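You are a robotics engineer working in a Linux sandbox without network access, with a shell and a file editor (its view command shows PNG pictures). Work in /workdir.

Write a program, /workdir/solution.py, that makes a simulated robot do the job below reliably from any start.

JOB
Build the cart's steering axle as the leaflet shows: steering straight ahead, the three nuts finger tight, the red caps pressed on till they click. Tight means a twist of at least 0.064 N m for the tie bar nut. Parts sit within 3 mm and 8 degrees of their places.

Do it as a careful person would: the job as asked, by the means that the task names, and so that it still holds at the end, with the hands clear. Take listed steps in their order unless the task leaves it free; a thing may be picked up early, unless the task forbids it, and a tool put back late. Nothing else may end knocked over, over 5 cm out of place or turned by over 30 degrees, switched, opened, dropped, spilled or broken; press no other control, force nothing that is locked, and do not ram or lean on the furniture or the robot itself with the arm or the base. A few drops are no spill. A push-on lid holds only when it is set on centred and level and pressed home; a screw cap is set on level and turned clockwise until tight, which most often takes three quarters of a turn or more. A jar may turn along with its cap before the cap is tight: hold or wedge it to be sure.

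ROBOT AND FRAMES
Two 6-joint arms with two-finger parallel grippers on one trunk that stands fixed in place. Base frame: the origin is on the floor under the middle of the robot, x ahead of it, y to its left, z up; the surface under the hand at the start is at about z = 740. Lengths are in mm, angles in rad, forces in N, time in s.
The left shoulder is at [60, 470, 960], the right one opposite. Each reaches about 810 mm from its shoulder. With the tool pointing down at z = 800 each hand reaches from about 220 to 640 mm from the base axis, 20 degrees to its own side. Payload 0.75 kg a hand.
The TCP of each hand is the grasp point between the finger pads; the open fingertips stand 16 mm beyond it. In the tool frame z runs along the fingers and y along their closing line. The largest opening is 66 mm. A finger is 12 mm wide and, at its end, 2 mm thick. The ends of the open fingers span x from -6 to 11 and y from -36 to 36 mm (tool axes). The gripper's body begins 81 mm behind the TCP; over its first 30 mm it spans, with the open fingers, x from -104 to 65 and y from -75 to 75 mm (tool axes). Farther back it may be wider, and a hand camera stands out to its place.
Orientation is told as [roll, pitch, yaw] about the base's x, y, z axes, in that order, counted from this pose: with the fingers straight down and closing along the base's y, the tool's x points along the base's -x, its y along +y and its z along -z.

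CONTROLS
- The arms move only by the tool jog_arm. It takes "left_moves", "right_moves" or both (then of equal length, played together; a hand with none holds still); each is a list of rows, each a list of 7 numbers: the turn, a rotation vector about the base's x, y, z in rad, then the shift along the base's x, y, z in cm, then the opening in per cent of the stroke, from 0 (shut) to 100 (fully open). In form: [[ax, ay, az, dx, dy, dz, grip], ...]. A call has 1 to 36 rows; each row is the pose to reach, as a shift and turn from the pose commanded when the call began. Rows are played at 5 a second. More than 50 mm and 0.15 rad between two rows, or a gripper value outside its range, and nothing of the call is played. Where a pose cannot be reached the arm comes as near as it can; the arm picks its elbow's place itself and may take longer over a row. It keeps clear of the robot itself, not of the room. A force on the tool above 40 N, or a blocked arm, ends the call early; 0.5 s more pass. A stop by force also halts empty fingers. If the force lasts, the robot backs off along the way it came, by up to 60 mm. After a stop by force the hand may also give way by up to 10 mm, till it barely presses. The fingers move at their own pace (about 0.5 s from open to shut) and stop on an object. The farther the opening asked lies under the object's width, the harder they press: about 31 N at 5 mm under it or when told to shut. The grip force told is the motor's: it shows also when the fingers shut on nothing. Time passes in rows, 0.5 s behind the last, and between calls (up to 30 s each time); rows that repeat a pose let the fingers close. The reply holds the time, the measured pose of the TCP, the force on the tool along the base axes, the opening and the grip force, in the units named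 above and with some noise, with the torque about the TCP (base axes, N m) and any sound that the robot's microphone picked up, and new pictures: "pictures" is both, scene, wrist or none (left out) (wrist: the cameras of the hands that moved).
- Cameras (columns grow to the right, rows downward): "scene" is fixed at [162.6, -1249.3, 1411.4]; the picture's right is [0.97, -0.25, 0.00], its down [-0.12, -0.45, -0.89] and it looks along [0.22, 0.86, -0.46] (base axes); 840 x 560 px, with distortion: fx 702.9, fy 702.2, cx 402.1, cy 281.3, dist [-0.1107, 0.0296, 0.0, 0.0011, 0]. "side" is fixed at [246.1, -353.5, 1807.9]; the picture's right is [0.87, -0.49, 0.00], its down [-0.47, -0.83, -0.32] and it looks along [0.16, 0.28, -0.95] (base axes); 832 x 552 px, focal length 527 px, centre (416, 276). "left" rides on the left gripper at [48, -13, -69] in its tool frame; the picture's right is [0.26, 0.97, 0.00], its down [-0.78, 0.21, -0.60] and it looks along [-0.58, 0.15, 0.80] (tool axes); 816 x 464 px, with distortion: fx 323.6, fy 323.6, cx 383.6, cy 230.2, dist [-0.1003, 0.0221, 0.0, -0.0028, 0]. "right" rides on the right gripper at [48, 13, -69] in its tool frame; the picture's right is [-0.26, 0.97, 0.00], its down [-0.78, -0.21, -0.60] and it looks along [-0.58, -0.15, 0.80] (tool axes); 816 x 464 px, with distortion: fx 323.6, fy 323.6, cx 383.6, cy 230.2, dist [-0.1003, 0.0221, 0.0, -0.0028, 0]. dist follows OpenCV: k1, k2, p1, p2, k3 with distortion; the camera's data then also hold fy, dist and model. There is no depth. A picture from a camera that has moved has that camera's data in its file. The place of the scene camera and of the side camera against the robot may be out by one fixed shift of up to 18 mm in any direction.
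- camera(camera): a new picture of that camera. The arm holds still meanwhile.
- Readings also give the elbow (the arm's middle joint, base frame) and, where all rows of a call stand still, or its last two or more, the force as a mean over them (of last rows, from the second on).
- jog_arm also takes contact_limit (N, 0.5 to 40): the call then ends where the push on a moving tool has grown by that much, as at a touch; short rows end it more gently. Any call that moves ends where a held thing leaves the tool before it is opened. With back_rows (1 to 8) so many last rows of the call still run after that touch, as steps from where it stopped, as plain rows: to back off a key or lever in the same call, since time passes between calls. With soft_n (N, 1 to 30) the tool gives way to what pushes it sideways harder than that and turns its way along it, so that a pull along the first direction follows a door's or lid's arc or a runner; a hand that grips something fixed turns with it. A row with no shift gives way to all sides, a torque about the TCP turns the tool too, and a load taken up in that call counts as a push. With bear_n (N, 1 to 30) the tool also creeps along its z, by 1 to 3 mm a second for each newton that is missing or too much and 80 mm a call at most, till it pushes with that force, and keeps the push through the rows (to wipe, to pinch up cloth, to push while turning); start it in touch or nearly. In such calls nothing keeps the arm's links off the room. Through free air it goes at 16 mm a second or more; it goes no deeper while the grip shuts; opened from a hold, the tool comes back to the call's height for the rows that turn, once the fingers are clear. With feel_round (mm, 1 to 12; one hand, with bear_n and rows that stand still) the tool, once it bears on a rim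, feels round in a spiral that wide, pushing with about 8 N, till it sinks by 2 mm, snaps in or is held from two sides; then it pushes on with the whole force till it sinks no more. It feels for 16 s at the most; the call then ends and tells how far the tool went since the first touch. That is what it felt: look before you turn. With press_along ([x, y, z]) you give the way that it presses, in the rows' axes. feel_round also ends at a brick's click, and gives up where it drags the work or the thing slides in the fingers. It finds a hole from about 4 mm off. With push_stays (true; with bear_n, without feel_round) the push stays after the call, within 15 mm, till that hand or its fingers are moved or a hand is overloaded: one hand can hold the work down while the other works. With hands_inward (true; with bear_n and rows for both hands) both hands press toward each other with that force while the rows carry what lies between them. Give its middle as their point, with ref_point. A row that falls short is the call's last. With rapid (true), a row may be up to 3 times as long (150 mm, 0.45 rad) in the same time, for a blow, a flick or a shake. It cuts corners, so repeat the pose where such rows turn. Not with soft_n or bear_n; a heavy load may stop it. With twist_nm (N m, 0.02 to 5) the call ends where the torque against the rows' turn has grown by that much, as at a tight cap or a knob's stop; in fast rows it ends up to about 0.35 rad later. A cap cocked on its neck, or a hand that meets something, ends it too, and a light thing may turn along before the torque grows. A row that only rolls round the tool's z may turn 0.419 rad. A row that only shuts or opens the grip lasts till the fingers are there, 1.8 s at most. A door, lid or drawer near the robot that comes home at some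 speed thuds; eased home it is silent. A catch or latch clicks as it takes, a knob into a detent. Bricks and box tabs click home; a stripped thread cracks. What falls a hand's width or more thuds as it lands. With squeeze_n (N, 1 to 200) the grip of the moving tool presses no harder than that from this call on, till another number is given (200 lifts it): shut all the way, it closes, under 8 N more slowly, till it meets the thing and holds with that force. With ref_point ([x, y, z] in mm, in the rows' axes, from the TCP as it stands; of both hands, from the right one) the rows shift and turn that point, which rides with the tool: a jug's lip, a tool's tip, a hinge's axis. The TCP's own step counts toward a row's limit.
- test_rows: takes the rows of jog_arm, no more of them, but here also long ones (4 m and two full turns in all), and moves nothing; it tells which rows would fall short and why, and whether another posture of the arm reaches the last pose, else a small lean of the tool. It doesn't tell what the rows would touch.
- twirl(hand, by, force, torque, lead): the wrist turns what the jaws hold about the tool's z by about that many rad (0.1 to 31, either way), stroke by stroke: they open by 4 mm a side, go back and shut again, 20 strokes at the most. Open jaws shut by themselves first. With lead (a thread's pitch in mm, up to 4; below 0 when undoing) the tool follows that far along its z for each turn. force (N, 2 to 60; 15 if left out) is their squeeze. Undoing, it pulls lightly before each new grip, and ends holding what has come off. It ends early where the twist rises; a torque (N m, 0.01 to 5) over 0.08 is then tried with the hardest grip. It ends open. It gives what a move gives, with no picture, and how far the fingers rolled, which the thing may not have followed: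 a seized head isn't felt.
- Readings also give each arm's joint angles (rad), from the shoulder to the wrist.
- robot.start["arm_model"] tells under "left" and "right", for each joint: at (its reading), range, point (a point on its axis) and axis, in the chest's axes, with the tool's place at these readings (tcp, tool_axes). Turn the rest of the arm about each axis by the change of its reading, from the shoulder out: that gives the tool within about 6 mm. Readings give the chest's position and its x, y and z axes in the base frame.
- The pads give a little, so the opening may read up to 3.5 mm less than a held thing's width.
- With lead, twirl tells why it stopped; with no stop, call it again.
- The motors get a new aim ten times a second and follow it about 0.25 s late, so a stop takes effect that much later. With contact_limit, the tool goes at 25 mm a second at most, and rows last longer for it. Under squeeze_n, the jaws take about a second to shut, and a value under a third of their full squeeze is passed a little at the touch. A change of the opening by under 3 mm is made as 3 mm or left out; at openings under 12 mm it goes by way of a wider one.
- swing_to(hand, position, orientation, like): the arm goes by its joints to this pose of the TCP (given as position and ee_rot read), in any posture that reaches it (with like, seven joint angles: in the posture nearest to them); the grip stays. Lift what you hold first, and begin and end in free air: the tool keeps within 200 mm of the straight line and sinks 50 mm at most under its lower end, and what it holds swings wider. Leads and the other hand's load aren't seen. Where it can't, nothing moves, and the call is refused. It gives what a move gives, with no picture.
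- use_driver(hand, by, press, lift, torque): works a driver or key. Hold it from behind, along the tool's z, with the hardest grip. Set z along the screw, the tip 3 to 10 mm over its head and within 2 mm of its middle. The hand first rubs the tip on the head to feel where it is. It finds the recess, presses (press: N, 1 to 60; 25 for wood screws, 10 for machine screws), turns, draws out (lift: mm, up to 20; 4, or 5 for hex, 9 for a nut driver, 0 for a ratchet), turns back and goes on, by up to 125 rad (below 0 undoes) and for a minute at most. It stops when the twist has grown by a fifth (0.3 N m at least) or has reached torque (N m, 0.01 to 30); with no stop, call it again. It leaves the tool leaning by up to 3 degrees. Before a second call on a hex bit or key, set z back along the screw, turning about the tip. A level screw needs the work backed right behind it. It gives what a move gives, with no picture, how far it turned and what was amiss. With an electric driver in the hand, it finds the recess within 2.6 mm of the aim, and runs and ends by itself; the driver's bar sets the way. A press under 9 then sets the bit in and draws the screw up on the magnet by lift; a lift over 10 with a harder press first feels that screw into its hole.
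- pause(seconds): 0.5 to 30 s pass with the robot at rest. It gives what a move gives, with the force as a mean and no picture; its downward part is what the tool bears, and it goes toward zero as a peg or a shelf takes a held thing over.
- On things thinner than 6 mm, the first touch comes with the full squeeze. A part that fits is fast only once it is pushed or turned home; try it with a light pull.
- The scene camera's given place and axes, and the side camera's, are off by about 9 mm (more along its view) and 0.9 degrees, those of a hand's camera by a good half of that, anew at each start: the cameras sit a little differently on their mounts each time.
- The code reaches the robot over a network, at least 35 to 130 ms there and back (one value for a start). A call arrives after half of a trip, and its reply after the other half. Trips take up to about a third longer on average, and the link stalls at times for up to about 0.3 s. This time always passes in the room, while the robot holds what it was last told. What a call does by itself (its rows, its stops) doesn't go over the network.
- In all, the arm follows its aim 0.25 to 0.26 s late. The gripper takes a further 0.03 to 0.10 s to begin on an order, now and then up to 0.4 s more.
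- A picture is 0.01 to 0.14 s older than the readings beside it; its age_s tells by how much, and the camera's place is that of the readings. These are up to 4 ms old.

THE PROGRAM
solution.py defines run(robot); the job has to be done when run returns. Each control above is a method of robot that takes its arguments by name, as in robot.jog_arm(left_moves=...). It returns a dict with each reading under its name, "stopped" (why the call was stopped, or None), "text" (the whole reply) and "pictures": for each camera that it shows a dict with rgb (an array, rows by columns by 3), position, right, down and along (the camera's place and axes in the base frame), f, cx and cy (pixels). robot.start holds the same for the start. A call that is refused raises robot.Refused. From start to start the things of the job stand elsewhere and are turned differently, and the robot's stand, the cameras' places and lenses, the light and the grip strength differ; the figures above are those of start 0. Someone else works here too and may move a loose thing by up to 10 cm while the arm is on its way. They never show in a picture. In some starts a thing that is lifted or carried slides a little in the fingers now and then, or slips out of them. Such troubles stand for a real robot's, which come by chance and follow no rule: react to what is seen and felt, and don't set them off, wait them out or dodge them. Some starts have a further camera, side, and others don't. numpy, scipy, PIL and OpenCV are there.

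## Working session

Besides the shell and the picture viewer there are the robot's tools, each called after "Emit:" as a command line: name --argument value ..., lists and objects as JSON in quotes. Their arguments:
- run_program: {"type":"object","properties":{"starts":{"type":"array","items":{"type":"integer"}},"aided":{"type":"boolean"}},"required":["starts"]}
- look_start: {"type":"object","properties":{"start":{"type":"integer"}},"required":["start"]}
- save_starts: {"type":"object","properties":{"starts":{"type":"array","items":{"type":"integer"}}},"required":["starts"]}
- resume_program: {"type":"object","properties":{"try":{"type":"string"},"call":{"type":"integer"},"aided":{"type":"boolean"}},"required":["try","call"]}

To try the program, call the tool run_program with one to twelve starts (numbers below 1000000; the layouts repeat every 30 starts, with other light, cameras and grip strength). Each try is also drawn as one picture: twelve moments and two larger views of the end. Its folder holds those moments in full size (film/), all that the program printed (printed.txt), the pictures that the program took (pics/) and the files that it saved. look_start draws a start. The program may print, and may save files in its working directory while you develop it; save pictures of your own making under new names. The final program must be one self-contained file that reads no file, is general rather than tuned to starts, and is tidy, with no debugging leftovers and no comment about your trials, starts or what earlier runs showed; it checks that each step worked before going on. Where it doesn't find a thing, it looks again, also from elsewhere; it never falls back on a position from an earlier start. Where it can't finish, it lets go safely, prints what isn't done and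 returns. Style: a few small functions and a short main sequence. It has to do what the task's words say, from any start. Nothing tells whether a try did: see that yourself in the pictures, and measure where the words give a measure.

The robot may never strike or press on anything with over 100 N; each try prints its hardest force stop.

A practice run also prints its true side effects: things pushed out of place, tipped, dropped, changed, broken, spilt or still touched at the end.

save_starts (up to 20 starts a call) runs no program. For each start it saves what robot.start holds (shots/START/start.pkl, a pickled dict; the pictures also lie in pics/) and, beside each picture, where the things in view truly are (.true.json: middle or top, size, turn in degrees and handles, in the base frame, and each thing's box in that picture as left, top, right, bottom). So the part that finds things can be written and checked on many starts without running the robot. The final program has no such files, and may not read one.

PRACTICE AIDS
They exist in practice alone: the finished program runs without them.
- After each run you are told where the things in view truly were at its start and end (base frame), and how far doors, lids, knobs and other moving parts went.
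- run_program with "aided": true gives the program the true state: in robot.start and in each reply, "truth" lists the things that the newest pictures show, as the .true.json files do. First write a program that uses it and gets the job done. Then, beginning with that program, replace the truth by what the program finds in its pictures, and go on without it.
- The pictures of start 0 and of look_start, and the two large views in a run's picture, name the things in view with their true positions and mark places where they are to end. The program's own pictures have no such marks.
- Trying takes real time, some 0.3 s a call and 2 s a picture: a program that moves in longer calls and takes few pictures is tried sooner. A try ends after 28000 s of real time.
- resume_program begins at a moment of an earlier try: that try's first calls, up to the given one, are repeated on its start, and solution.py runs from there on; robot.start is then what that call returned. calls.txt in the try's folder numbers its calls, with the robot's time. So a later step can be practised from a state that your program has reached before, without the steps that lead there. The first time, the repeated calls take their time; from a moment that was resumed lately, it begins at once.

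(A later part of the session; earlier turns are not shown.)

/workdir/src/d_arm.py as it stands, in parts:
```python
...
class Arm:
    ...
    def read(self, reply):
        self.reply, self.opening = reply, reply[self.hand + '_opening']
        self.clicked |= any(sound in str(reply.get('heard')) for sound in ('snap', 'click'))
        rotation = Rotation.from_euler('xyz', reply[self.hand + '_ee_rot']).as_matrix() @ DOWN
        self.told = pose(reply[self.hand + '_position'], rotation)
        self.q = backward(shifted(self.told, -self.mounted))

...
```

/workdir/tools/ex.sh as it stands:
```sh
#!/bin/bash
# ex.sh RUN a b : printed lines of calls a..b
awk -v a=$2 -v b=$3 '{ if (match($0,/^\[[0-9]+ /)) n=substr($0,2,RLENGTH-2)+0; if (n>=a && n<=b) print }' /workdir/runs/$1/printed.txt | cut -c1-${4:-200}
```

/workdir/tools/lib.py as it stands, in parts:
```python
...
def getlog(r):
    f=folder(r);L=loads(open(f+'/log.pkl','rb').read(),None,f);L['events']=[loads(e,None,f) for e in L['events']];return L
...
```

```bash
cd /workdir; cat tools/lib.py | head -70; cat > /tmp/t1.py <<'E'
import sys;sys.path.insert(0,'/workdir/tools')
from lib import *
for run in sys.argv[1:]:
    L=getlog(run)
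    lines=open(f'/workdir/runs/{run}/printed.txt').read().split('\n')
    n=[int(l[1:].split()[0]) for l in lines if '] bar 0 ' in l][0]
    print(run,n)
    for c,name,k,o in L['calls']:
        if n-8<=c<=n+18 and o.get('truth'):
            t={x['name']:x for x in o['truth']}
            print(' ',c,[(a.split()[0][:5]+a.split()[-1][:3],t[a]['centre'],t[a]['yaw'],t[a].get('tilt')) for a in t if any(w in a for w in('knuckle','yoke','steering tie'))])
E
python3 /tmp/t1.py 028_start40 027_start18 028_start57 2>&1 | cut -c1-260
```

```text
import glob,pickle,sys,time,os
for _f in sorted(glob.glob('/workdir/src/*.py')): exec(compile(open(_f).read(),_f,'exec'))
np.set_printoptions(precision=2,suppress=True,linewidth=200)
def draw(v,Es,s=1,gamma=.6):
    im=cv2.resize((255*(v.rgb[...,::-1]/255.)**gamma).astype('uint8'),None,fx=s,fy=s,interpolation=cv2.INTER_CUBIC)
    for (own,n,pl,f),T in Es:
      for a,b,k in zip(v.pixels(carry(T,own)),v.distort(pl),f):
        a=tuple(((a+.5)*s-.5).round().astype(int))
        if k: cv2.line(im,a,tuple(((b+.5)*s-.5).round().astype(int)),(0,0,255))
        cv2.circle(im,a,0 if s<3 else 1,(0,255,0) if k else (255,0,255),-1)
    return im[::-1,::-1].copy()
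def tile(ims,path='/workdir/v/a.png',width=1700):
    rows=[[]]
    for i in ims:
        if rows[-1] and sum(a.shape[1] for a in rows[-1])+i.shape[1]>width: rows.append([])
        rows[-1].append(i)
    W=max(sum(i.shape[1] for i in r) for r in rows);out=[]
    for r in rows:
        H=max(i.shape[0] for i in r);a=np.hstack([np.pad(i,((0,H-len(i)),(0,0),(0,0))) for i in r]);out.append(np.pad(a,((0,2),(0,W-a.shape[1]),(0,0))))
    cv2.imwrite(path,np.vstack(out))
def dataset(run,hand,tags=('view',)):
    d=pickle.load(open(f'/workdir/runs/{run}/log.pkl','rb'))
    class R: start={**d['log'][0],'arm_model':d['model']}
    arm=Arm(R,hand);V=[]
    for e in d['log']:
        if e['hand']==hand and e['tag'] in tags and 'img' in e:
            arm.read({**e,'pictures':{hand:{**e['cam'],'rgb':cv2.imread(f'/workdir/runs/{run}/'+e['img'])[...,::-1]}}});V.append(arm.look())
    return arm,V
RUNS=['006_start0','007_start13','007_start22','007_start34','007_start47']
import json
def truth(n):
    th={}
    for f in sorted(glob.glob(f'/workdir/shots/{n%30}/pics/*.true.json')):
        for t in json.load(open(f))['things']: th[t['name'],tuple(t['centre'])]=t
    o=np.array([t['centre'] for t in th.values() if t['name']=='steering tie bar'][0])-[151,0,16]
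    return [{**t,'p':np.array(t['centre'])-o} for t in th.values()]
def calibrated(run):
    E=pickle.load(open('/workdir/v/errs.pkl','rb'));out=[]
    for hand in('left','right'):
        arm,V=dataset(run,hand);arm.errors=E[run,hand]
        for v in V: arm.place_view(v)
        out+=V
    return out
def sees(v,p,m=15): return bool(v.inside(v.pixels(p),m)) and np.isinf(cast(v.eye,unit(p+np.array([[0,0,0],[12,0,0],[-12,0,0],[0,12,0],[0,-12,0]])-v.eye),v.fingers)[0]).all()
def crop(v,p,r=20,n=120):
    u=v.pixels(p);k=r*323/carry(inverse(v.camera),p)[2]/n*2
    M=np.array([[-k,0,u[0]+k*n/2],[0,-k,u[1]+k*n/2]])
    return cv2.warpAffine((v.rgb*v.balance()).clip(0,255).astype('uint8')[...,::-1],M,(n,n),flags=cv2.INTER_CUBIC|cv2.WARP_INVERSE_MAP)
def sweep(V,P,n=12,q=50):
    mid=P.reshape(-1,3).mean(0);st=[]
    for v in sorted(V,key=lambda v:norm(v.eye-mid)):
        u=v.pixels(P);ok=v.inside(u)&(norm(v.flat(P),axis=-1)<1.8)
        if ok.mean()<.15: continue
        s=P[::4,::4];free=np.isinf(cast(v.eye,unit(s.reshape(-1,3)-v.eye),v.fingers)[0]).reshape(s.shape[:2])
        ok&=cv2.resize(cv2.erode(free.astype('uint8'),np.ones((3,3))),P.shape[1::-1],interpolation=0)>0
        if ok.mean()<.15: continue
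        st.append(np.where(ok[...,None],v.sample(v.rgb,u)*v.balance(),np.nan).astype('f4'))
        if len(st)>=n: break
    st=np.sort(np.array(st),0);k=(np.isfinite(st).sum(0,keepdims=True)-1).clip(0)*q//100
    return np.nan_to_num(np.take_along_axis(st,k,0)[0]).clip(0,255).astype('uint8')[...,::-1].copy()
def top(V,x0,x1,y0,y1,z,s,T=np.eye(4),tick=20,gamma=1,**k):
    A,B=np.meshgrid(np.arange(x1,x0,-1/s),np.arange(y1,y0,-1/s),indexing='ij')
    im=(255*(sweep(V,carry(T,np.stack([A,B,0*A+z],-1)),**k)/255.)**gamma).astype('uint8')
    for x in range(-(-x0//tick)*tick,x1,tick): cv2.line(im,(0,int((x1-x)*s)),(8,int((x1-x)*s)),(0,255,0));cv2.putText(im,str(x),(9,int((x1-x)*s)+4),0,.35,(255,0,0))
    for y in range(-(-y0//tick)*tick,y1,tick): cv2.line(im,(int((y1-y)*s),0),(int((y1-y)*s),8),(0,255,0));cv2.putText(im,str(y),(int((y1-y)*s)-10,18),0,.35,(255,0,0))
    return im
def overlay(v,kind,T,scene,r=None,n=240,reach=2.5):
    p=carry(T,kind.middle);u=v.pixels(p);k=(r or kind.radius*1.4)*323/carry(inverse(v.camera),p)[2]/n*2
    M=np.array([[-k,0,u[0]+k*n/2],[0,-k,u[1]+k*n/2]])
    im=cv2.warpAffine((255*((v.rgb*v.balance()).clip(0,255)/255)**.7).astype('uint8')[...,::-1],M,(n,n),flags=cv2.INTER_CUBIC|cv2.WARP_INVERSE_MAP)
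028_start40 550
  542 [('leftknu', [471.0, 70.0, 800.0], -151.0, 1), ('rightknu', [424.0, -237.0, 800.0], -150.0, 1), ('steeryok', [427.0, -48.0, 801.0], -150.0, 0), ('steerbar', [577.0, -53.0, 789.0], -90.0, 2)]
  543 [('leftknu', [471.0, 70.0, 800.0], -151.0, 1), ('rightknu', [424.0, -237.0, 800.0], -150.0, 1), ('steeryok', [427.0, -48.0, 801.0], -150.0, 0), ('steerbar', [464.0, -119.0, 828.0], -90.0, 2)]
  544 [('leftknu', [471.0, 70.0, 800.0], -151.0, 1), ('rightknu', [424.0, -237.0, 800.0], -150.0, 1), ('steeryok', [427.0, -48.0, 801.0], -150.0, 0), ('steerbar', [467.0, -117.0, 829.0], -89.0, 2)]
  545 [('leftknu', [471.0, 70.0, 800.0], -151.0, 1), ('rightknu', [424.0, -237.0, 800.0], -150.0, 1), ('steeryok', [427.0, -48.0, 801.0], -150.0, 0), ('steerbar', [469.0, -118.0, 826.0], -89.0, 3)]
  546 [('leftknu', [471.0, 70.0, 800.0], -151.0, 1), ('rightknu', [424.0, -237.0, 800.0], -150.0, 1), ('steeryok', [427.0, -48.0, 801.0], -150.0, 0), ('steerbar', [468.0, -120.0, 821.0], -89.0, 2)]
  547 [('leftknu', [471.0, 70.0, 800.0], -151.0, 1), ('rightknu', [424.0, -237.0, 800.0], -150.0, 1), ('steeryok', [427.0, -48.0, 801.0], -150.0, 0), ('steerbar', [468.0, -120.0, 820.0], -90.0, 2)]
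  548 [('leftknu', [471.0, 70.0, 800.0], -151.0, 1), ('rightknu', [424.0, -237.0, 800.0], -150.0, 1), ('steeryok', [427.0, -48.0, 801.0], -150.0, 0), ('steerbar', [468.0, -120.0, 820.0], -90.0, 2)]
  549 [('leftknu', [471.0, 70.0, 800.0], -151.0, 1), ('rightknu', [424.0, -237.0, 800.0], -150.0, 1), ('steeryok', [428.0, -48.0, 801.0], -151.0, 0), ('steerbar', [467.0, -119.0, 810.0], -89.0, 3)]
  550 [('leftknu', [472.0, 71.0, 800.0], -149.0, 1), ('rightknu', [426.0, -237.0, 800.0], -148.0, 1), ('steeryok', [427.0, -48.0, 801.0], -149.0, 0), ('steerbar', [469.0, -118.0, 809.0], -89.0, 3)]
  551 [('leftknu', [472.0, 71.0, 800.0], -149.0, 1), ('rightknu', [427.0, -237.0, 800.0], -147.0, 1), ('steeryok', [427.0, -48.0, 801.0], -148.0, 0), ('steerbar', [471.0, -117.0, 813.0], -89.0, 3)]
  552 [('leftknu', [472.0, 72.0, 800.0], -148.0, 1), ('rightknu', [428.0, -237.0, 800.0], -145.0, 1), ('steeryok', [427.0, -48.0, 801.0], -146.0, 0), ('steerbar', [473.0, -115.0, 809.0], -89.0, 3)]
  553 [('leftknu', [471.0, 70.0, 800.0], -151.0, 1), ('rightknu', [423.0, -237.0, 800.0], -151.0, 1), ('steeryok', [427.0, -48.0, 801.0], -152.0, 0), ('steerbar', [465.0, -121.0, 811.0], -89.0, 3)]
  554 [('leftknu', [472.0, 71.0, 800.0], -150.0, 1), ('rightknu', [424.0, -237.0, 800.0], -150.0, 1), ('steeryok', [427.0, -48.0, 801.0], -152.0, 0), ('steerbar', [466.0, -120.0, 809.0], -89.0, 3)]
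  555 [('leftknu', [472.0, 72.0, 800.0], -149.0, 1), ('rightknu', [429.0, -237.0, 800.0], -144.0, 1), ('steeryok', [427.0, -48.0, 801.0], -146.0, 0), ('steerbar', [474.0, -115.0, 813.0], -89.0, 3)]
  556 [('leftknu', [472.0, 73.0, 800.0], -147.0, 1), ('rightknu', [430.0, -237.0, 800.0], -142.0, 1), ('steeryok', [427.0, -48.0, 801.0], -144.0, 0), ('steerbar', [476.0, -113.0, 809.0], -89.0, 3)]
  557 [('leftknu', [472.0, 71.0, 800.0], -149.0, 1), ('rightknu', [422.0, -237.0, 800.0], -153.0, 1), ('steeryok', [428.0, -48.0, 801.0], -154.0, 0), ('steerbar', [462.0, -122.0, 811.0], -89.0, 3)]
  558 [('leftknu', [472.0, 72.0, 800.0], -148.0, 1), ('rightknu', [422.0, -237.0, 800.0], -152.0, 1), ('steeryok', [428.0, -48.0, 801.0], -154.0, 0), ('steerbar', [463.0, -121.0, 809.0], -89.0, 3)]
  559 [('leftknu', [473.0, 73.0, 800.0], -146.0, 1), ('rightknu', [430.0, -237.0, 800.0], -143.0, 1), ('steeryok', [427.0, -48.0, 801.0], -144.0, 0), ('steerbar', [476.0, -114.0, 813.0], -89.0, 3)]
  560 [('leftknu', [473.0, 75.0, 800.0], -145.0, 1), ('rightknu', [432.0, -237.0, 800.0], -141.0, 1), ('steeryok', [427.0, -48.0, 801.0], -142.0, 0), ('steerbar', [478.0, -112.0, 809.0], -89.0, 3)]
  561 [('leftknu', [473.0, 73.0, 800.0], -147.0, 1), ('rightknu', [419.0, -236.0, 800.0], -156.0, 1), ('steeryok', [428.0, -48.0, 801.0], -157.0, 0), ('steerbar', [459.0, -124.0, 811.0], -89.0, 3)]
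  562 [('leftknu', [473.0, 73.0, 800.0], -147.0, 1), ('rightknu', [419.0, -236.0, 800.0], -156.0, 1), ('steeryok', [428.0, -48.0, 801.0], -157.0, 0), ('steerbar', [459.0, -123.0, 805.0], -89.0, 1)]
  563 [('leftknu', [473.0, 73.0, 800.0], -147.0, 1), ('rightknu', [419.0, -236.0, 800.0], -156.0, 1), ('steeryok', [428.0, -48.0, 801.0], -157.0, 1), ('steerbar', [459.0, -123.0, 801.0], -89.0, 1)]
  564 [('leftknu', [473.0, 73.0, 800.0], -146.0, 1), ('rightknu', [419.0, -236.0, 800.0], -156.0, 1), ('steeryok', [428.0, -48.0, 801.0], -157.0, 0), ('steerbar', [459.0, -123.0, 802.0], -89.0, 1)]
  565 [('leftknu', [473.0, 73.0, 800.0], -146.0, 1), ('rightknu', [419.0, -236.0, 800.0], -156.0, 1), ('steeryok', [428.0, -48.0, 801.0], -157.0, 1), ('steerbar', [459.0, -123.0, 801.0], -89.0, 1)]
  566 [('leftknu', [473.0, 73.0, 800.0], -146.0, 1), ('rightknu', [419.0, -236.0, 800.0], -156.0, 1), ('steeryok', [428.0, -48.0, 801.0], -157.0, 1), ('steerbar', [459.0, -123.0, 801.0], -89.0, 1)]
  567 [('leftknu', [473.0, 73.0, 800.0], -146.0, 1), ('rightknu', [419.0, -236.0, 800.0], -156.0, 1), ('steeryok', [428.0, -48.0, 801.0], -157.0, 1), ('steerbar', [459.0, -123.0, 801.0], -89.0, 1)]
  568 [('leftknu', [473.0, 73.0, 800.0], -146.0, 1), ('rightknu', [419.0, -236.0, 800.0], -156.0, 1), ('steeryok', [428.0, -48.0, 801.0], -157.0, 1), ('steerbar', [459.0, -123.0, 801.0], -89.0, 1)]
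027_start18 506
  498 [('leftknu', [471.0, 69.0, 800.0], -152.0, 1), ('rightknu', [423.0, -236.0, 800.0], -151.0, 1), ('steeryok', [427.0, -48.0, 801.0], -152.0, 0), ('steerbar', [581.0, -50.0, 768.0], -90.0, 0)]
  499 [('leftknu', [471.0, 69.0, 800.0], -152.0, 1), ('rightknu', [423.0, -236.0, 800.0], -151.0, 1), ('steeryok', [427.0, -48.0, 801.0], -152.0, 0), ('steerbar', [579.0, -50.0, 768.0], -90.0, 0)]
  500 [('leftknu', [471.0, 69.0, 800.0], -152.0, 1), ('rightknu', [423.0, -236.0, 800.0], -151.0, 1), ('steeryok', [427.0, -48.0, 801.0], -152.0, 0), ('steerbar', [577.0, -50.0, 800.0], -90.0, 1)]
  501 [('leftknu', [471.0, 69.0, 800.0], -152.0, 1), ('rightknu', [423.0, -236.0, 800.0], -151.0, 1), ('steeryok', [427.0, -48.0, 801.0], -152.0, 0), ('steerbar', [463.0, -120.0, 837.0], -90.0, 0)]
  502 [('leftknu', [471.0, 69.0, 800.0], -152.0, 1), ('rightknu', [423.0, -236.0, 800.0], -151.0, 1), ('steeryok', [427.0, -48.0, 801.0], -152.0, 0), ('steerbar', [467.0, -118.0, 830.0], -90.0, 1)]
  503 [('leftknu', [471.0, 69.0, 800.0], -152.0, 1), ('rightknu', [423.0, -236.0, 800.0], -151.0, 1), ('steeryok', [427.0, -48.0, 801.0], -152.0, 0), ('steerbar', [467.0, -118.0, 821.0], -89.0, 1)]
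  504 [('leftknu', [471.0, 69.0, 800.0], -152.0, 1), ('rightknu', [423.0, -236.0, 800.0], -151.0, 1), ('steeryok', [427.0, -48.0, 801.0], -152.0, 0), ('steerbar', [467.0, -119.0, 820.0], -89.0, 0)]
  505 [('leftknu', [471.0, 70.0, 800.0], -151.0, 1), ('rightknu', [423.0, -236.0, 800.0], -151.0, 1), ('steeryok', [427.0, -48.0, 801.0], -151.0, 0), ('steerbar', [466.0, -119.0, 809.0], -90.0, 2)]
  506 [('leftknu', [471.0, 70.0, 800.0], -151.0, 1), ('rightknu', [423.0, -236.0, 801.0], -151.0, 1), ('steeryok', [427.0, -48.0, 801.0], -151.0, 0), ('steerbar', [467.0, -119.0, 807.0], -90.0, 2)]
  507 [('leftknu', [471.0, 71.0, 800.0], -150.0, 1), ('rightknu', [424.0, -236.0, 800.0], -150.0, 1), ('steeryok', [427.0, -48.0, 801.0], -150.0, 0), ('steerbar', [469.0, -118.0, 811.0], -90.0, 3)]
  508 [('leftknu', [472.0, 73.0, 800.0], -147.0, 1), ('rightknu', [424.0, -237.0, 800.0], -150.0, 1), ('steeryok', [427.0, -48.0, 801.0], -147.0, 0), ('steerbar', [472.0, -116.0, 809.0], -90.0, 3)]
  509 [('leftknu', [470.0, 68.0, 800.0], -154.0, 1), ('rightknu', [423.0, -236.0, 800.0], -151.0, 1), ('steeryok', [427.0, -48.0, 801.0], -153.0, 0), ('steerbar', [463.0, -121.0, 810.0], -90.0, 3)]
  510 [('leftknu', [470.0, 69.0, 800.0], -153.0, 1), ('rightknu', [423.0, -236.0, 800.0], -151.0, 1), ('steeryok', [427.0, -47.0, 801.0], -153.0, 0), ('steerbar', [464.0, -120.0, 809.0], -90.0, 3)]
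  511 [('leftknu', [472.0, 73.0, 800.0], -148.0, 1), ('rightknu', [425.0, -237.0, 800.0], -149.0, 1), ('steeryok', [427.0, -47.0, 801.0], -148.0, 0), ('steerbar', [471.0, -116.0, 812.0], -90.0, 4)]
  512 [('leftknu', [473.0, 75.0, 800.0], -145.0, 1), ('rightknu', [427.0, -237.0, 800.0], -147.0, 1), ('steeryok', [427.0, -48.0, 801.0], -145.0, 0), ('steerbar', [474.0, -114.0, 809.0], -90.0, 3)]
  513 [('leftknu', [469.0, 66.0, 800.0], -156.0, 1), ('rightknu', [422.0, -236.0, 800.0], -153.0, 1), ('steeryok', [427.0, -48.0, 801.0], -156.0, 0), ('steerbar', [460.0, -123.0, 810.0], -90.0, 3)]
  514 [('leftknu', [469.0, 67.0, 800.0], -155.0, 1), ('rightknu', [422.0, -236.0, 800.0], -153.0, 1), ('steeryok', [427.0, -47.0, 801.0], -156.0, 0), ('steerbar', [461.0, -121.0, 809.0], -90.0, 3)]
  515 [('leftknu', [473.0, 75.0, 800.0], -145.0, 1), ('rightknu', [423.0, -236.0, 800.0], -151.0, 1), ('steeryok', [427.0, -48.0, 801.0], -145.0, 0), ('steerbar', [475.0, -114.0, 812.0], -90.0, 3)]
  516 [('leftknu', [473.0, 76.0, 800.0], -143.0, 1), ('rightknu', [425.0, -237.0, 800.0], -149.0, 1), ('steeryok', [427.0, -48.0, 801.0], -143.0, 0), ('steerbar', [477.0, -112.0, 809.0], -90.0, 3)]
  517 [('leftknu', [468.0, 65.0, 800.0], -159.0, 1), ('rightknu', [423.0, -236.0, 800.0], -151.0, 1), ('steeryok', [427.0, -47.0, 801.0], -158.0, 0), ('steerbar', [457.0, -123.0, 810.0], -90.0, 3)]
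  518 [('leftknu', [469.0, 66.0, 800.0], -157.0, 1), ('rightknu', [423.0, -236.0, 800.0], -151.0, 1), ('steeryok', [427.0, -47.0, 801.0], -158.0, 0), ('steerbar', [459.0, -122.0, 809.0], -90.0, 3)]
  519 [('leftknu', [468.0, 65.0, 800.0], -158.0, 1), ('rightknu', [423.0, -236.0, 800.0], -151.0, 1), ('steeryok', [427.0, -47.0, 801.0], -158.0, 0), ('steerbar', [458.0, -123.0, 819.0], -90.0, 3)]
  520 [('leftknu', [468.0, 65.0, 800.0], -158.0, 1), ('rightknu', [423.0, -236.0, 800.0], -151.0, 1), ('steeryok', [427.0, -47.0, 801.0], -158.0, 0), ('steerbar', [456.0, -123.0, 828.0], -90.0, 4)]
  521 [('leftknu', [468.0, 65.0, 800.0], -158.0, 1), ('rightknu', [423.0, -236.0, 800.0], -151.0, 1), ('steeryok', [427.0, -47.0, 801.0], -158.0, 0), ('steerbar', [455.0, -123.0, 837.0], -90.0, 4)]
  522 [('leftknu', [468.0, 65.0, 800.0], -158.0, 1), ('rightknu', [423.0, -236.0, 800.0], -151.0, 1), ('steeryok', [427.0, -47.0, 801.0], -158.0, 0), ('steerbar', [455.0, -123.0, 838.0], -90.0, 4)]
  523 [('leftknu', [468.0, 65.0, 800.0], -158.0, 1), ('rightknu', [423.0, -236.0, 800.0], -151.0, 1), ('steeryok', [427.0, -47.0, 801.0], -158.0, 0), ('steerbar', [579.0, -48.0, 788.0], -90.0, 4)]
  524 [('leftknu', [468.0, 65.0, 800.0], -158.0, 1), ('rightknu', [423.0, -236.0, 800.0], -151.0, 1), ('steeryok', [427.0, -47.0, 801.0], -158.0, 0), ('steerbar', [579.0, -48.0, 775.0], -90.0, 4)]
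028_start57 498
  490 [('leftknu', [425.0, 40.0, 800.0], -125.0, 1), ('rightknu', [392.0, -285.0, 800.0], -126.0, 1), ('steeryok', [377.0, -99.0, 801.0], -126.0, 0), ('steerbar', [529.0, -100.0, 768.0], -90.0, 0)]
  491 [('leftknu', [425.0, 40.0, 800.0], -125.0, 1), ('rightknu', [392.0, -286.0, 800.0], -126.0, 1), ('steeryok', [377.0, -99.0, 801.0], -126.0, 0), ('steerbar', [527.0, -102.0, 798.0], -90.0, 1)]
  492 [('leftknu', [425.0, 40.0, 800.0], -125.0, 1), ('rightknu', [392.0, -286.0, 800.0], -126.0, 1), ('steeryok', [377.0, -99.0, 801.0], -126.0, 0), ('steerbar', [442.0, -147.0, 823.0], -90.0, 1)]
  493 [('leftknu', [425.0, 40.0, 800.0], -125.0, 1), ('rightknu', [392.0, -286.0, 800.0], -126.0, 1), ('steeryok', [377.0, -99.0, 801.0], -126.0, 0), ('steerbar', [442.0, -147.0, 821.0], -90.0, 0)]
  494 [('leftknu', [425.0, 39.0, 800.0], -126.0, 1), ('rightknu', [392.0, -286.0, 800.0], -126.0, 1), ('steeryok', [377.0, -99.0, 801.0], -126.0, 0), ('steerbar', [442.0, -148.0, 819.0], -90.0, 1)]
  495 [('leftknu', [425.0, 39.0, 800.0], -126.0, 1), ('rightknu', [392.0, -286.0, 800.0], -127.0, 1), ('steeryok', [376.0, -99.0, 801.0], -127.0, 0), ('steerbar', [442.0, -148.0, 815.0], -90.0, 1)]
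  496 [('leftknu', [425.0, 39.0, 800.0], -126.0, 1), ('rightknu', [393.0, -285.0, 800.0], -126.0, 1), ('steeryok', [376.0, -99.0, 801.0], -127.0, 0), ('steerbar', [443.0, -147.0, 815.0], -90.0, 1)]
  497 [('leftknu', [425.0, 39.0, 800.0], -126.0, 1), ('rightknu', [393.0, -285.0, 800.0], -126.0, 1), ('steeryok', [376.0, -99.0, 801.0], -126.0, 0), ('steerbar', [442.0, -147.0, 805.0], -90.0, 0)]
  498 [('leftknu', [425.0, 40.0, 800.0], -125.0, 1), ('rightknu', [393.0, -285.0, 800.0], -125.0, 1), ('steeryok', [376.0, -99.0, 801.0], -125.0, 1), ('steerbar', [444.0, -146.0, 801.0], -90.0, 0)]
  499 [('leftknu', [425.0, 40.0, 800.0], -125.0, 1), ('rightknu', [393.0, -285.0, 800.0], -125.0, 1), ('steeryok', [376.0, -99.0, 801.0], -125.0, 0), ('steerbar', [443.0, -146.0, 806.0], -90.0, 1)]
  500 [('leftknu', [425.0, 42.0, 800.0], -123.0, 1), ('rightknu', [395.0, -284.0, 800.0], -123.0, 1), ('steeryok', [376.0, -99.0, 801.0], -123.0, 1), ('steerbar', [445.0, -143.0, 801.0], -90.0, 0)]
  501 [('leftknu', [425.0, 38.0, 800.0], -128.0, 1), ('rightknu', [392.0, -286.0, 800.0], -127.0, 1), ('steeryok', [376.0, -99.0, 801.0], -127.0, 0), ('steerbar', [441.0, -150.0, 807.0], -90.0, 0)]
  502 [('leftknu', [425.0, 38.0, 800.0], -128.0, 1), ('rightknu', [391.0, -286.0, 800.0], -128.0, 1), ('steeryok', [376.0, -99.0, 801.0], -127.0, 1), ('steerbar', [441.0, -150.0, 801.0], -90.0, 0)]
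  503 [('leftknu', [425.0, 42.0, 800.0], -122.0, 1), ('rightknu', [396.0, -284.0, 800.0], -122.0, 1), ('steeryok', [376.0, -99.0, 801.0], -122.0, 0), ('steerbar', [446.0, -142.0, 807.0], -90.0, 0)]
  504 [('leftknu', [425.0, 44.0, 800.0], -120.0, 1), ('rightknu', [398.0, -283.0, 800.0], -119.0, 1), ('steeryok', [376.0, -99.0, 801.0], -120.0, 1), ('steerbar', [448.0, -140.0, 801.0], -90.0, 0)]
  505 [('leftknu', [425.0, 45.0, 800.0], -119.0, 1), ('rightknu', [398.0, -283.0, 800.0], -119.0, 1), ('steeryok', [376.0, -100.0, 801.0], -119.0, 1), ('steerbar', [449.0, -139.0, 801.0], -90.0, 0)]
  506 [('leftknu', [425.0, 45.0, 800.0], -119.0, 1), ('rightknu', [398.0, -283.0, 800.0], -119.0, 1), ('steeryok', [376.0, -100.0, 801.0], -119.0, 1), ('steerbar', [449.0, -138.0, 801.0], -90.0, 1)]
  507 [('leftknu', [425.0, 45.0, 800.0], -119.0, 1), ('rightknu', [398.0, -283.0, 800.0], -119.0, 1), ('steeryok', [376.0, -100.0, 801.0], -119.0, 1), ('steerbar', [448.0, -138.0, 801.0], -90.0, 0)]
  508 [('leftknu', [425.0, 45.0, 800.0], -119.0, 1), ('rightknu', [398.0, -283.0, 800.0], -119.0, 1), ('steeryok', [376.0, -100.0, 801.0], -119.0, 1), ('steerbar', [448.0, -138.0, 801.0], -90.0, 1)]
  509 [('leftknu', [425.0, 45.0, 800.0], -119.0, 1), ('rightknu', [398.0, -283.0, 800.0], -119.0, 1), ('steeryok', [376.0, -100.0, 801.0], -119.0, 1), ('steerbar', [448.0, -138.0, 801.0], -90.0, 1)]
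  510 [('leftknu', [425.0, 45.0, 800.0], -119.0, 1), ('rightknu', [398.0, -283.0, 800.0], -119.0, 1), ('steeryok', [376.0, -100.0, 801.0], -119.0, 1), ('steerbar', [448.0, -138.0, 801.0], -90.0, 1)]
  511 [('leftknu', [425.0, 45.0, 800.0], -119.0, 1), ('rightknu', [398.0, -283.0, 800.0], -119.0, 1), ('steeryok', [376.0, -100.0, 801.0], -119.0, 1), ('steerbar', [448.0, -138.0, 801.0], -90.0, 1)]
  512 [('leftknu', [425.0, 45.0, 800.0], -119.0, 1), ('rightknu', [398.0, -283.0, 800.0], -119.0, 1), ('steeryok', [376.0, -100.0, 801.0], -119.0, 1), ('steerbar', [448.0, -138.0, 801.0], -90.0, 1)]
  513 [('leftknu', [425.0, 45.0, 800.0], -119.0, 1), ('rightknu', [398.0, -283.0, 800.0], -119.0, 1), ('steeryok', [376.0, -100.0, 801.0], -119.0, 1), ('steerbar', [448.0, -138.0, 801.0], -90.0, 1)]
  514 [('leftknu', [425.0, 45.0, 800.0], -119.0, 1), ('rightknu', [398.0, -283.0, 800.0], -119.0, 1), ('steeryok', [376.0, -100.0, 801.0], -119.0, 1), ('steerbar', [448.0, -138.0, 801.0], -90.0, 1)]
  515 [('leftknu', [425.0, 45.0, 800.0], -119.0, 1), ('rightknu', [398.0, -283.0, 800.0], -119.0, 1), ('steeryok', [376.0, -100.0, 801.0], -119.0, 1), ('steerbar', [448.0, -138.0, 801.0], -90.0, 1)]
  516 [('leftknu', [425.0, 45.0, 800.0], -119.0, 1), ('rightknu', [398.0, -283.0, 800.0], -119.0, 1), ('steeryok', [376.0, -100.0, 801.0], -119.0, 1), ('steerbar', [448.0, -138.0, 801.0], -90.0, 1)]
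```

```bash
cd /workdir; tools/ex.sh 028_start38 218 240 150; echo; grep -n "nut" runs/028_start30/printed.txt | grep -v "stroke\|taken" | cut -c1-140 | head -60
```

```text
[218 494s] lined up [0. 0.] [-0.24 -0.83 12.89  0.23  0.05 -0.19]
[219 495s] threading [-0.25  0.1   2.02  0.   -0.13  0.02] rise 10 [1.4, -1.9, -0.4]
[222 499s] track beam 0.62 [ 0.4  -0.28 -0.23] 0.0
[222 499s] seat red cap 0.89 0.81 [-0.23 -0.09  1.56]
[225 510s] track beam 0.56 [ 0.44 -0.65  0.34] 0.0
[229 516s] bear 14 [ 1.86  2.52  1.47  0.99 -0.78 -0.2 ] [-3.2, -4.3, 15.6] False
[230 518s] CALL jog_arm stopped in row 4 (right hand): the force on the tool passed its limit at 40 N (the readings are from after the stop); the comm
[230 518s] KEY heard snap
[231 518s] bear 22 [ 2.48  3.12  2.39  1.28 -0.95 -0.43] [-0.1, -1.0, -1.8] True
[233 521s] MARK red cap
[236 542s] examine red cap 0.89 [-159.92  -28.32   -5.42] moved [ 1.05  0.4  -0.46] tilt 180
[236 542s] plan left 24.5 False [-72.   166.47  13.68] tilt 22
[240 551s] at grasp [ 0.16 -1.22  1.95 -0.28 -0.11 -0.05]

18:[35 112s] identify nut [   6. -320.] [   5. -322.    4.] 0.79 0
19:[35 112s] identify nut [144. -62.] [144. -50.   7.] 0.21 36
20:[35 112s] identify nut [138.  16.] [171.  21.  22.] -0.01 0
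21:[35 112s] identify nut [144.  40.] [164.  70.  22.] 0.0 0
22:[35 112s] identify nut [ 144. -128.] [ 149. -128.    4.] 0.22 35
23:[35 112s] identify nut [ -36. -224.] [ -37. -260.    4.] -0.24 0
24:[35 112s] identify nut [144. 130.] [144. 100.  22.] 0.0 0
25:[35 112s] identify nut [156. 274.] [178. 288.  36.] -0.04 0
26:[39 154s] examine nut -0.17 [ 169.23 -120.49   21.69] moved [19.77  7.1  17.35] tilt 0
27:[42 162s] examine nut -0.01 [167.55 -43.16  21.74] moved [23.13  7.03 14.84] tilt 0
28:[45 170s] identify nut [  24. -122.] [  -4. -113.   29.] 0.0 0
29:[47 176s] identify nut [ 144. -128.] [ 169. -104.   22.] -0.13 0
30:[47 176s] identify nut [144. -56.] [136. -52.  17.] -0.69 0
31:[47 176s] identify nut [144.  46.] [135.  78.  22.] 0.0 0
32:[47 176s] identify nut [144.  70.] [137.  99.  22.] -0.14 0
33:[47 176s] identify nut [138.  -8.] [134.  22.  22.] 0.0 0
34:[47 176s] identify nut [  24. -122.] [  -4. -113.   29.] 0.0 0
35:[49 186s] identify nut [ 144. -134.] [ 169. -112.   22.] -0.22 0
36:[49 186s] identify nut [144. -56.] [136. -52.  17.] -0.69 0
37:[49 186s] identify nut [144.  46.] [135.  78.  22.] 0.0 0
38:[49 186s] identify nut [144.  70.] [137.  99.  22.] -0.14 0
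39:[49 186s] identify nut [ 198. -404.] [ 190. -394.   -8.] -0.45 0
40:[49 186s] identify nut [138.  -8.] [134.  22.  22.] 0.0 0
41:[51 195s] identify nut [  18. -506.] [  16. -505.   -8.] 0.62 0
42:[51 195s] identify nut [ 144. -134.] [ 135. -127.   17.] -0.44 0
43:[51 195s] identify nut [144. -56.] [134. -55.  17.] -0.59 0
44:[51 195s] identify nut [144.  46.] [138.  80.  22.] -0.24 0
45:[51 195s] identify nut [144.  70.] [133.  89.  13.] -0.23 0
46:[51 195s] identify nut [ -48. -422.] [ -42. -420.    4.] -0.81 0
47:[51 195s] identify nut [138.  -8.] [135.  23.  22.] -0.39 0
48:[53 203s] identify nut [144. -62.] [134. -52.  17.] -0.17 0
49:[53 203s] identify nut [144. -44.] [132. -10.  22.] -0.38 0
50:[53 203s] identify nut [ -48. -422.] [ -42. -420.    4.] -0.81 0
51:[53 203s] identify nut [ 204. -404.] [ 190. -394.   -8.] -0.87 0
52:[53 203s] identify nut [ 192. -284.] [ 218. -273.   27.] 0.0 0
53:[53 203s] identify nut [ 156. -146.] [ 136. -110.   22.] 0.0 0
54:[55 211s] identify nut [ 198. -404.] [ 189. -395.   -8.] -0.85 0
55:[55 211s] identify nut [ -36. -224.] [ -45. -215.   15.] -0.7 0
56:[55 211s] identify nut [144. -68.] [178. -73.   4.] 0.0 0
57:[55 211s] identify nut [  24. -128.] [  14. -136.   77.] 0.0 0
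58:[55 211s] identify nut [ 144. -128.] [ 133. -102.   18.] -0.44 0
59:[55 211s] identify nut [258. -98.] [282. -83.  30.] 0.0 0
60:[55 211s] identify nut [ 186. -284.] [ 212. -273.   27.] 0.0 0
61:[57 222s] identify nut [ 198. -404.] [ 190. -396.   -1.] -0.28 0
62:[57 222s] identify nut [144.  40.] [146.  44.   5.] 0.53 44
462:[599 1283s] MARK nut
463:[602 1300s] examine nut 0.84 [  16.4  -505.9    -7.85] moved [ 0.02 -0.51  0.34] tilt 0
469:[613 1321s] examine nut 0.89 [-71.81  76.32   3.98] moved [-0.37  0.38 -0.07] tilt 0
470:[613 1321s] MARK nut
471:[616 1338s] examine nut 0.87 [-71.65  76.32   3.94] moved [ 0.17 -0.   -0.04] tilt 0
483:[633 1363s] seat nut 1.0
530:[709 1518s] MARK nut
531:[711 1525s] examine nut 0.85 [   6.27 -322.      3.95] moved [ 0.9  -0.03  0.03] tilt 0
549:[740 1572s] seat nut 1.0
579:[806 1700s] MARK nut
580:[809 1712s] examine nut -1.0 [144.38  41.84   4.  ] moved [-2.1  -2.02 -0.56] tilt 0
581:Trying again, as the nut is not where it was seen.
582:[809 1712s] MARK nut
583:[817 1737s] identify nut [ 48. -56.] [ 47. -38.   7.] 0.71 90
584:[819 1745s] examine nut 0.17 [ 55.8  -33.16   4.  ] moved [ 8.72  5.33 -2.77] tilt 180
```

```bash
cd /workdir; tools/ex.sh 028_start30 806 905 140 | grep -v "stroke\|taken\|track" | head -60; python3 - <<'E'
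import sys;sys.path.insert(0,'/workdir/tools')
from lib import *
L=getlog('028_start38')
for c,n,k,o in L['calls']:
    if 229<=c<=231: print(c,{a:b for a,b in k.items() if 'moves' not in a},len(k.get('right_moves',[])),o['right_position'],o['right_force'],o['stopped'],o['time_s'])
E
grep -n "def bear" -A14 src/d_arm.py
```

```text
[806 1700s] MARK nut
[809 1712s] examine nut -1.0 [144.38  41.84   4.  ] moved [-2.1  -2.02 -0.56] tilt 0
Trying again, as the nut is not where it was seen.
[809 1712s] MARK nut
[817 1737s] identify nut [ 48. -56.] [ 47. -38.   7.] 0.71 90
[819 1745s] examine nut 0.17 [ 55.8  -33.16   4.  ] moved [ 8.72  5.33 -2.77] tilt 180
Trying again, as no hand can take the nut.
[819 1745s] MARK nut
[823 1759s] identify nut [258. -26.] [277. -15.  26.] 0.0 0
[823 1759s] identify nut [258.  -2.] [277.   9.  28.] 0.0 0
[823 1759s] identify nut [252.  58.] [273.  67.  24.] 0.0 0
[825 1768s] identify nut [258. -26.] [277. -15.  26.] 0.0 0
[825 1768s] identify nut [258.  -2.] [277.   9.  28.] 0.0 0
[825 1768s] identify nut [252.  58.] [273.  67.  24.] 0.0 0
[827 1777s] identify nut [258. -26.] [277. -15.  26.] 0.0 0
[827 1777s] identify nut [ 210. -422.] [ 208. -422.   -8.] -0.65 0
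[827 1777s] identify nut [258.  -2.] [277.   9.  28.] 0.0 0
[829 1784s] identify nut [ 210. -422.] [ 207. -421.   -8.] -0.77 0
[829 1784s] identify nut [ 186. -374.] [ 191. -341.   -8.] -0.29 0
[831 1792s] identify nut [ 210. -422.] [ 207. -421.   -8.] -0.77 0
[831 1792s] identify nut [-132. -128.] [-161. -124.   -8.] 0.0 0
[831 1792s] identify nut [ 186. -374.] [ 191. -341.   -8.] -0.29 0
[833 1800s] identify nut [-132. -128.] [-161. -124.   -8.] 0.0 0
[838 1818s] identify nut [252. 112.] [273. 121.  28.] 0.0 0
[840 1824s] identify nut [138. 418.] [165. 422.   6.] 0.03 90
[840 1824s] identify nut [ 54. -26.] [ 56. -20.   7.] 0.58 90
[840 1824s] identify nut [252. 160.] [271. 162.  26.] 0.0 0
[840 1824s] identify nut [-12. 418.] [ 19. 420.   4.] -0.23 0
[840 1824s] identify nut [252. 130.] [273. 139.  30.] 0.0 0
[842 1835s] identify nut [138. 418.] [173. 417.   4.] 0.0 0
[842 1835s] identify nut [192. 316.] [193. 319.  -8.] -0.4 0
[842 1835s] identify nut [252. 160.] [271. 162.  26.] 0.0 0
[842 1835s] identify nut [-12. 418.] [ 19. 420.   4.] -0.23 0
[842 1835s] identify nut [252. 130.] [273. 139.  30.] 0.0 0
[842 1835s] identify nut [ 18. 418.] [  7. 424.  -8.] -0.75 0
[844 1846s] identify nut [48. 40.] [48. 44.  4.] 0.64 180
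[847 1856s] examine nut 0.27 [53.83 50.74  7.39] moved [5.39 6.47 3.4 ] tilt 90
Trying again, as no hand can take the nut.
[847 1856s] MARK nut
[849 1862s] identify nut [ 54. 106.] [ 39. 111.   4.] 0.45 180
[851 1868s] examine nut 0.39 [ 32.47 118.34   4.  ] moved [-6.63  7.45 -0.01] tilt 180
Trying again, as no hand can take the nut.
[851 1868s] MARK nut
[856 1883s] identify nut [18. 22.] [31. -1.  4.] 0.08 180
[856 1883s] identify nut [-138. -116.] [-134. -123.   36.] 0.0 0
[858 1890s] identify nut [54. 70.] [53. 87.  4.] 0.29 147
[858 1890s] identify nut [18. 22.] [31. -1.  4.] 0.08 180
[858 1890s] identify nut [-138. -116.] [-134. -123.   36.] 0.0 0
[860 1899s] examine nut 0.0 [55.11 81.63  4.  ] moved [ 2.57 -5.33  0.15] tilt 0
[862 1906s] identify nut [180. 418.] [192. 381.  -8.] 0.0 0
[862 1906s] identify nut [120. 418.] [125. 425.  -8.] -0.91 0
[864 1912s] identify nut [192. 400.] [192. 367.   2.] 0.31 180
[864 1912s] identify nut [ 60. 328.] [ 52. 315.  15.] -0.56 0
[864 1912s] identify nut [120. 418.] [125. 425.  -8.] -0.91 0
[866 1922s] examine nut -0.91 [191.87 360.81  -8.  ] moved [ 0.16 -6.48 -9.51] tilt 0
[868 1930s] identify nut [48. 16.] [49.  2.  4.] 0.51 180
[871 1942s] examine nut 0.52 [42.5  10.37  7.05] moved [-6.62  8.18  3.09] tilt 90
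Trying again, as no hand can take the nut.
[871 1942s] MARK nut
[874 1951s] identify nut [252.  94.] [273. 103.  27.] 0.0 0
229 {'bear_n': 14, 'press_along': [0, 0, -1]} 12 [434.3, -45.7, 849.5] [-3.2, -4.3, 15.6] None 516.3
230 {'bear_n': 22, 'press_along': [0, 0, -1]} 12 [434.8, -45.5, 849.0] [-1.7, -2.9, -0.5] stopped in row 4 (right hand): the force on the tool passed its limit at 40 N (the readings are from after the stop); the commanded pose is now the measured one 517.6
231 {'hand': 'right', 'position': [437.06382648587976, -39.12694528803411, 872.5277109485905], 'orientation': [-0.02178910746514945, -0.08215632372210369, 0.8827942531439288], 'like': [0.855, 0.855, 0.0, 0.927, -0.024, 1.323, -0.026]} 0 [434.9, -45.1, 850.4] [-0.1, -1.0, -1.8] None 518.4
204:    def bear(self, force):
205-        """Bears straight down on what the hand touches."""
206-        self.play([self.command] * 12, bear_n=force, press_along=[0, 0, -1])
207-
208-    def rise(self, height, **options):
209-        return self.slide(shifted(self.tool(), Z * height), **options)
210-
211-    def grip(self, width, **options):
212-        self.width = float(np.clip(width, 0, STROKE))
213-        self.play([self.command] * 4, **options)
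214-
```

```bash
cd /workdir; grep -n "MARK nut\|examine nut\|Trying\|seat nut\|plan " runs/028_start49/printed.txt | awk -F'[][ ]' '$2>560 || /Trying/' | cut -c1-130 | tail -62; grep "identify nut" runs/028_start49/printed.txt | awk '$(NF-1)>0.3' | cut -c1-100 | head -50; cat tools/ev.py | head -30
```

```text
162:Trying again, as the left arm was stopped on its way.
431:Trying again, as the tie bar does not go on its pin.
468:[605 1338s] plan right 4.6 True [ 41.85 -68.18  46.7 ] tilt 19
491:[630 1387s] plan right 0.3 True [  44.09 -206.75   54.7 ] tilt 0
506:[649 1418s] plan right 0.4 True [ 44.26 -66.64  54.7 ] tilt 0
537:[686 1485s] plan right 2.9 False [-100.     40.      4.02] tilt 0
545:[701 1518s] plan left 0.6 True [ 53.99 199.03  54.7 ] tilt 0
557:[714 1537s] MARK nut
564:[727 1591s] examine nut 0.76 [-103.38 -430.98   -7.85] moved [ 0.35 -0.1   0.04] tilt 0
565:[727 1591s] plan right 4.4 False [-72.  80.  -0.] tilt 15
570:[738 1610s] examine nut 0.89 [-71.04  82.42   3.95] moved [-0.36 -0.51  0.39] tilt 0
571:[738 1610s] MARK nut
572:[741 1626s] examine nut 0.79 [-70.68  83.35   3.67] moved [ 0.36  0.93 -0.28] tilt 0
573:[741 1626s] plan left 0.3 True [ 53.52 199.46  60.  ] tilt 0
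584:[757 1649s] seat nut 0.875
634:[841 1808s] MARK nut
635:[844 1820s] examine nut 0.8 [ 194.6  -294.91   -7.82] moved [-1.44  0.11 -0.07] tilt 0
636:[844 1820s] plan right 6.0 True [ 39.24 -69.71  60.  ] tilt 0
647:[860 1847s] seat nut 0.9375
677:[916 1961s] MARK nut
678:[919 1981s] examine nut 0.53 [47.72 64.09  4.  ] moved [-12.77 -15.41  -3.01] tilt 180
679:Trying again, as no hand can take the nut.
680:[919 1981s] MARK nut
681:[922 1992s] examine nut -0.15 [36.41 55.73  4.  ] moved [-11.31  -8.36   0.  ] tilt 0
682:Trying again, as the nut is not where it was seen.
683:[922 1992s] MARK nut
698:[934 2039s] examine nut 0.19 [35.3  28.53  6.93] moved [ -6.25 -10.41   0.37] tilt 90
716:Trying again, as no nut is to be found.
717:[955 2114s] MARK nut
739:[984 2217s] examine nut -0.18 [179.28 391.49   4.  ] moved [-21.74   0.88  12.  ] tilt 0
746:[991 2244s] examine nut -0.72 [187.76 384.85   3.97] moved [-8.23  5.67  8.89] tilt 0
747:Trying again, as the nut is not where it was seen.
748:[991 2244s] MARK nut
761:[1006 2299s] examine nut 0.0 [ 30.44 -12.48   4.  ] moved [-4.73 -4.43  0.  ] tilt 0
762:Trying again, as no hand can take the nut.
763:[1006 2299s] MARK nut
803:[1036 2416s] examine nut -0.0 [47.05 58.74  4.  ] moved [11.02 19.5  -3.37] tilt 0
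805:Trying again, as no nut is to be found.
806:[1040 2429s] MARK nut
831:Trying again, as no nut is to be found.
832:[1071 2536s] MARK nut
874:Trying again, as no nut is to be found.
875:[1103 2664s] MARK nut
877:[1110 2692s] examine nut 0.0 [49.16 31.86  4.  ] moved [11.78 10.47  0.  ] tilt 0
878:Trying again, as no hand can take the nut.
879:[1110 2692s] MARK nut
901:[1128 2761s] examine nut -0.18 [  28.92 -121.01   21.4 ] moved [-5.3   4.84 14.71] tilt 0
911:[1142 2815s] examine nut 0.05 [39.34 11.92  6.83] moved [2.37 4.64 0.13] tilt 90
912:Trying again, as no hand can take the nut.
913:[1142 2815s] MARK nut
944:Trying again, as no nut is to be found.
945:[1174 2933s] MARK nut
947:[1183 2969s] examine nut 0.81 [-122.44 -504.55   -7.98] moved [ 0.24  1.65 -0.08] tilt 0
948:[1183 2969s] plan right 0.3 True [  34.38 -212.24   60.  ] tilt 0
959:[1199 2992s] seat nut 0.75
1010:[1286 3178s] plan right 0.3 True [-78.    -0.27   6.7 ] tilt 0
[44 166s] identify nut [-102. -428.] [-104. -431.   -8.] 0.47 0
[724 1575s] identify nut [60. 64.] [60. 79.  7.] 0.58 90
[932 2028s] identify nut [42. 22.] [42. 39.  7.] 0.36 90
[988 2234s] identify nut [198. 358.] [196. 379.  -5.] 0.54 90
[1002 2283s] identify nut [36. -8.] [35. -8.  4.] 0.53 180
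[1107 2679s] identify nut [36. 16.] [37. 21.  4.] 0.66 180
[1139 2802s] identify nut [36. 10.] [37.  7.  7.] 0.49 90
[1170 2917s] identify nut [42. 46.] [41. 13.  7.] 0.5 90
[1172 2924s] identify nut [42. 46.] [41. 13.  7.] 0.5 90
[1181 2959s] identify nut [-120. -506.] [-123. -506.   -8.] 0.67 0
"""ev.py RUN TAG[,TAG] [first last] [-k kind] [-e]: overlays of logged events"""
exec(open('/workdir/tools/lib.py').read())
a=sys.argv[1:];ev='-e' in a;kd=a[a.index('-k')+1] if '-k' in a else '';n=int(a[a.index('-n')+1]) if '-n' in a else 200
lo,hi=(int(a[2]),int(a[3])) if len(a)>3 and a[2].isdigit() else (0,1e9)
ims=[]
for r in a[0].split(','):
  for e in getlog(r)['events']:
    if e[1] in a[1].split(',') and lo<=e[0]<=hi and kd in e[2].name:
        _,tag,kind,T,views,parts,i=e;scene=[(JIG,np.eye(4))]+[(p.kind.solids,p.pose) for j,p in enumerate(parts) if j!=i]
        for v in views:
            im=overlay(v,kind,T,scene,r=kind.radius*(1.8 if kind.turns>1 else 1.1),n=n if kind.turns>1 else 2*n);cv2.putText(im,f'{r[-2:]} {e[0]} {tag}',(2,12),0,.4,(255,255,255));ims.append(im)
            if ev:
                P=Patch(v,carry(T,kind.middle),kind.radius*1.8,scene);x=P.channels.transpose(1,2,0).clip(0,255).astype('uint8')[...,::-1]
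                y=np.repeat(((P.evidence(kind.colour)+1)*127).astype('uint8')[...,None],3,2);ims.append(cv2.resize(np.vstack([x,y]),(len(im)//2,len(im))))
tile(ims)
```

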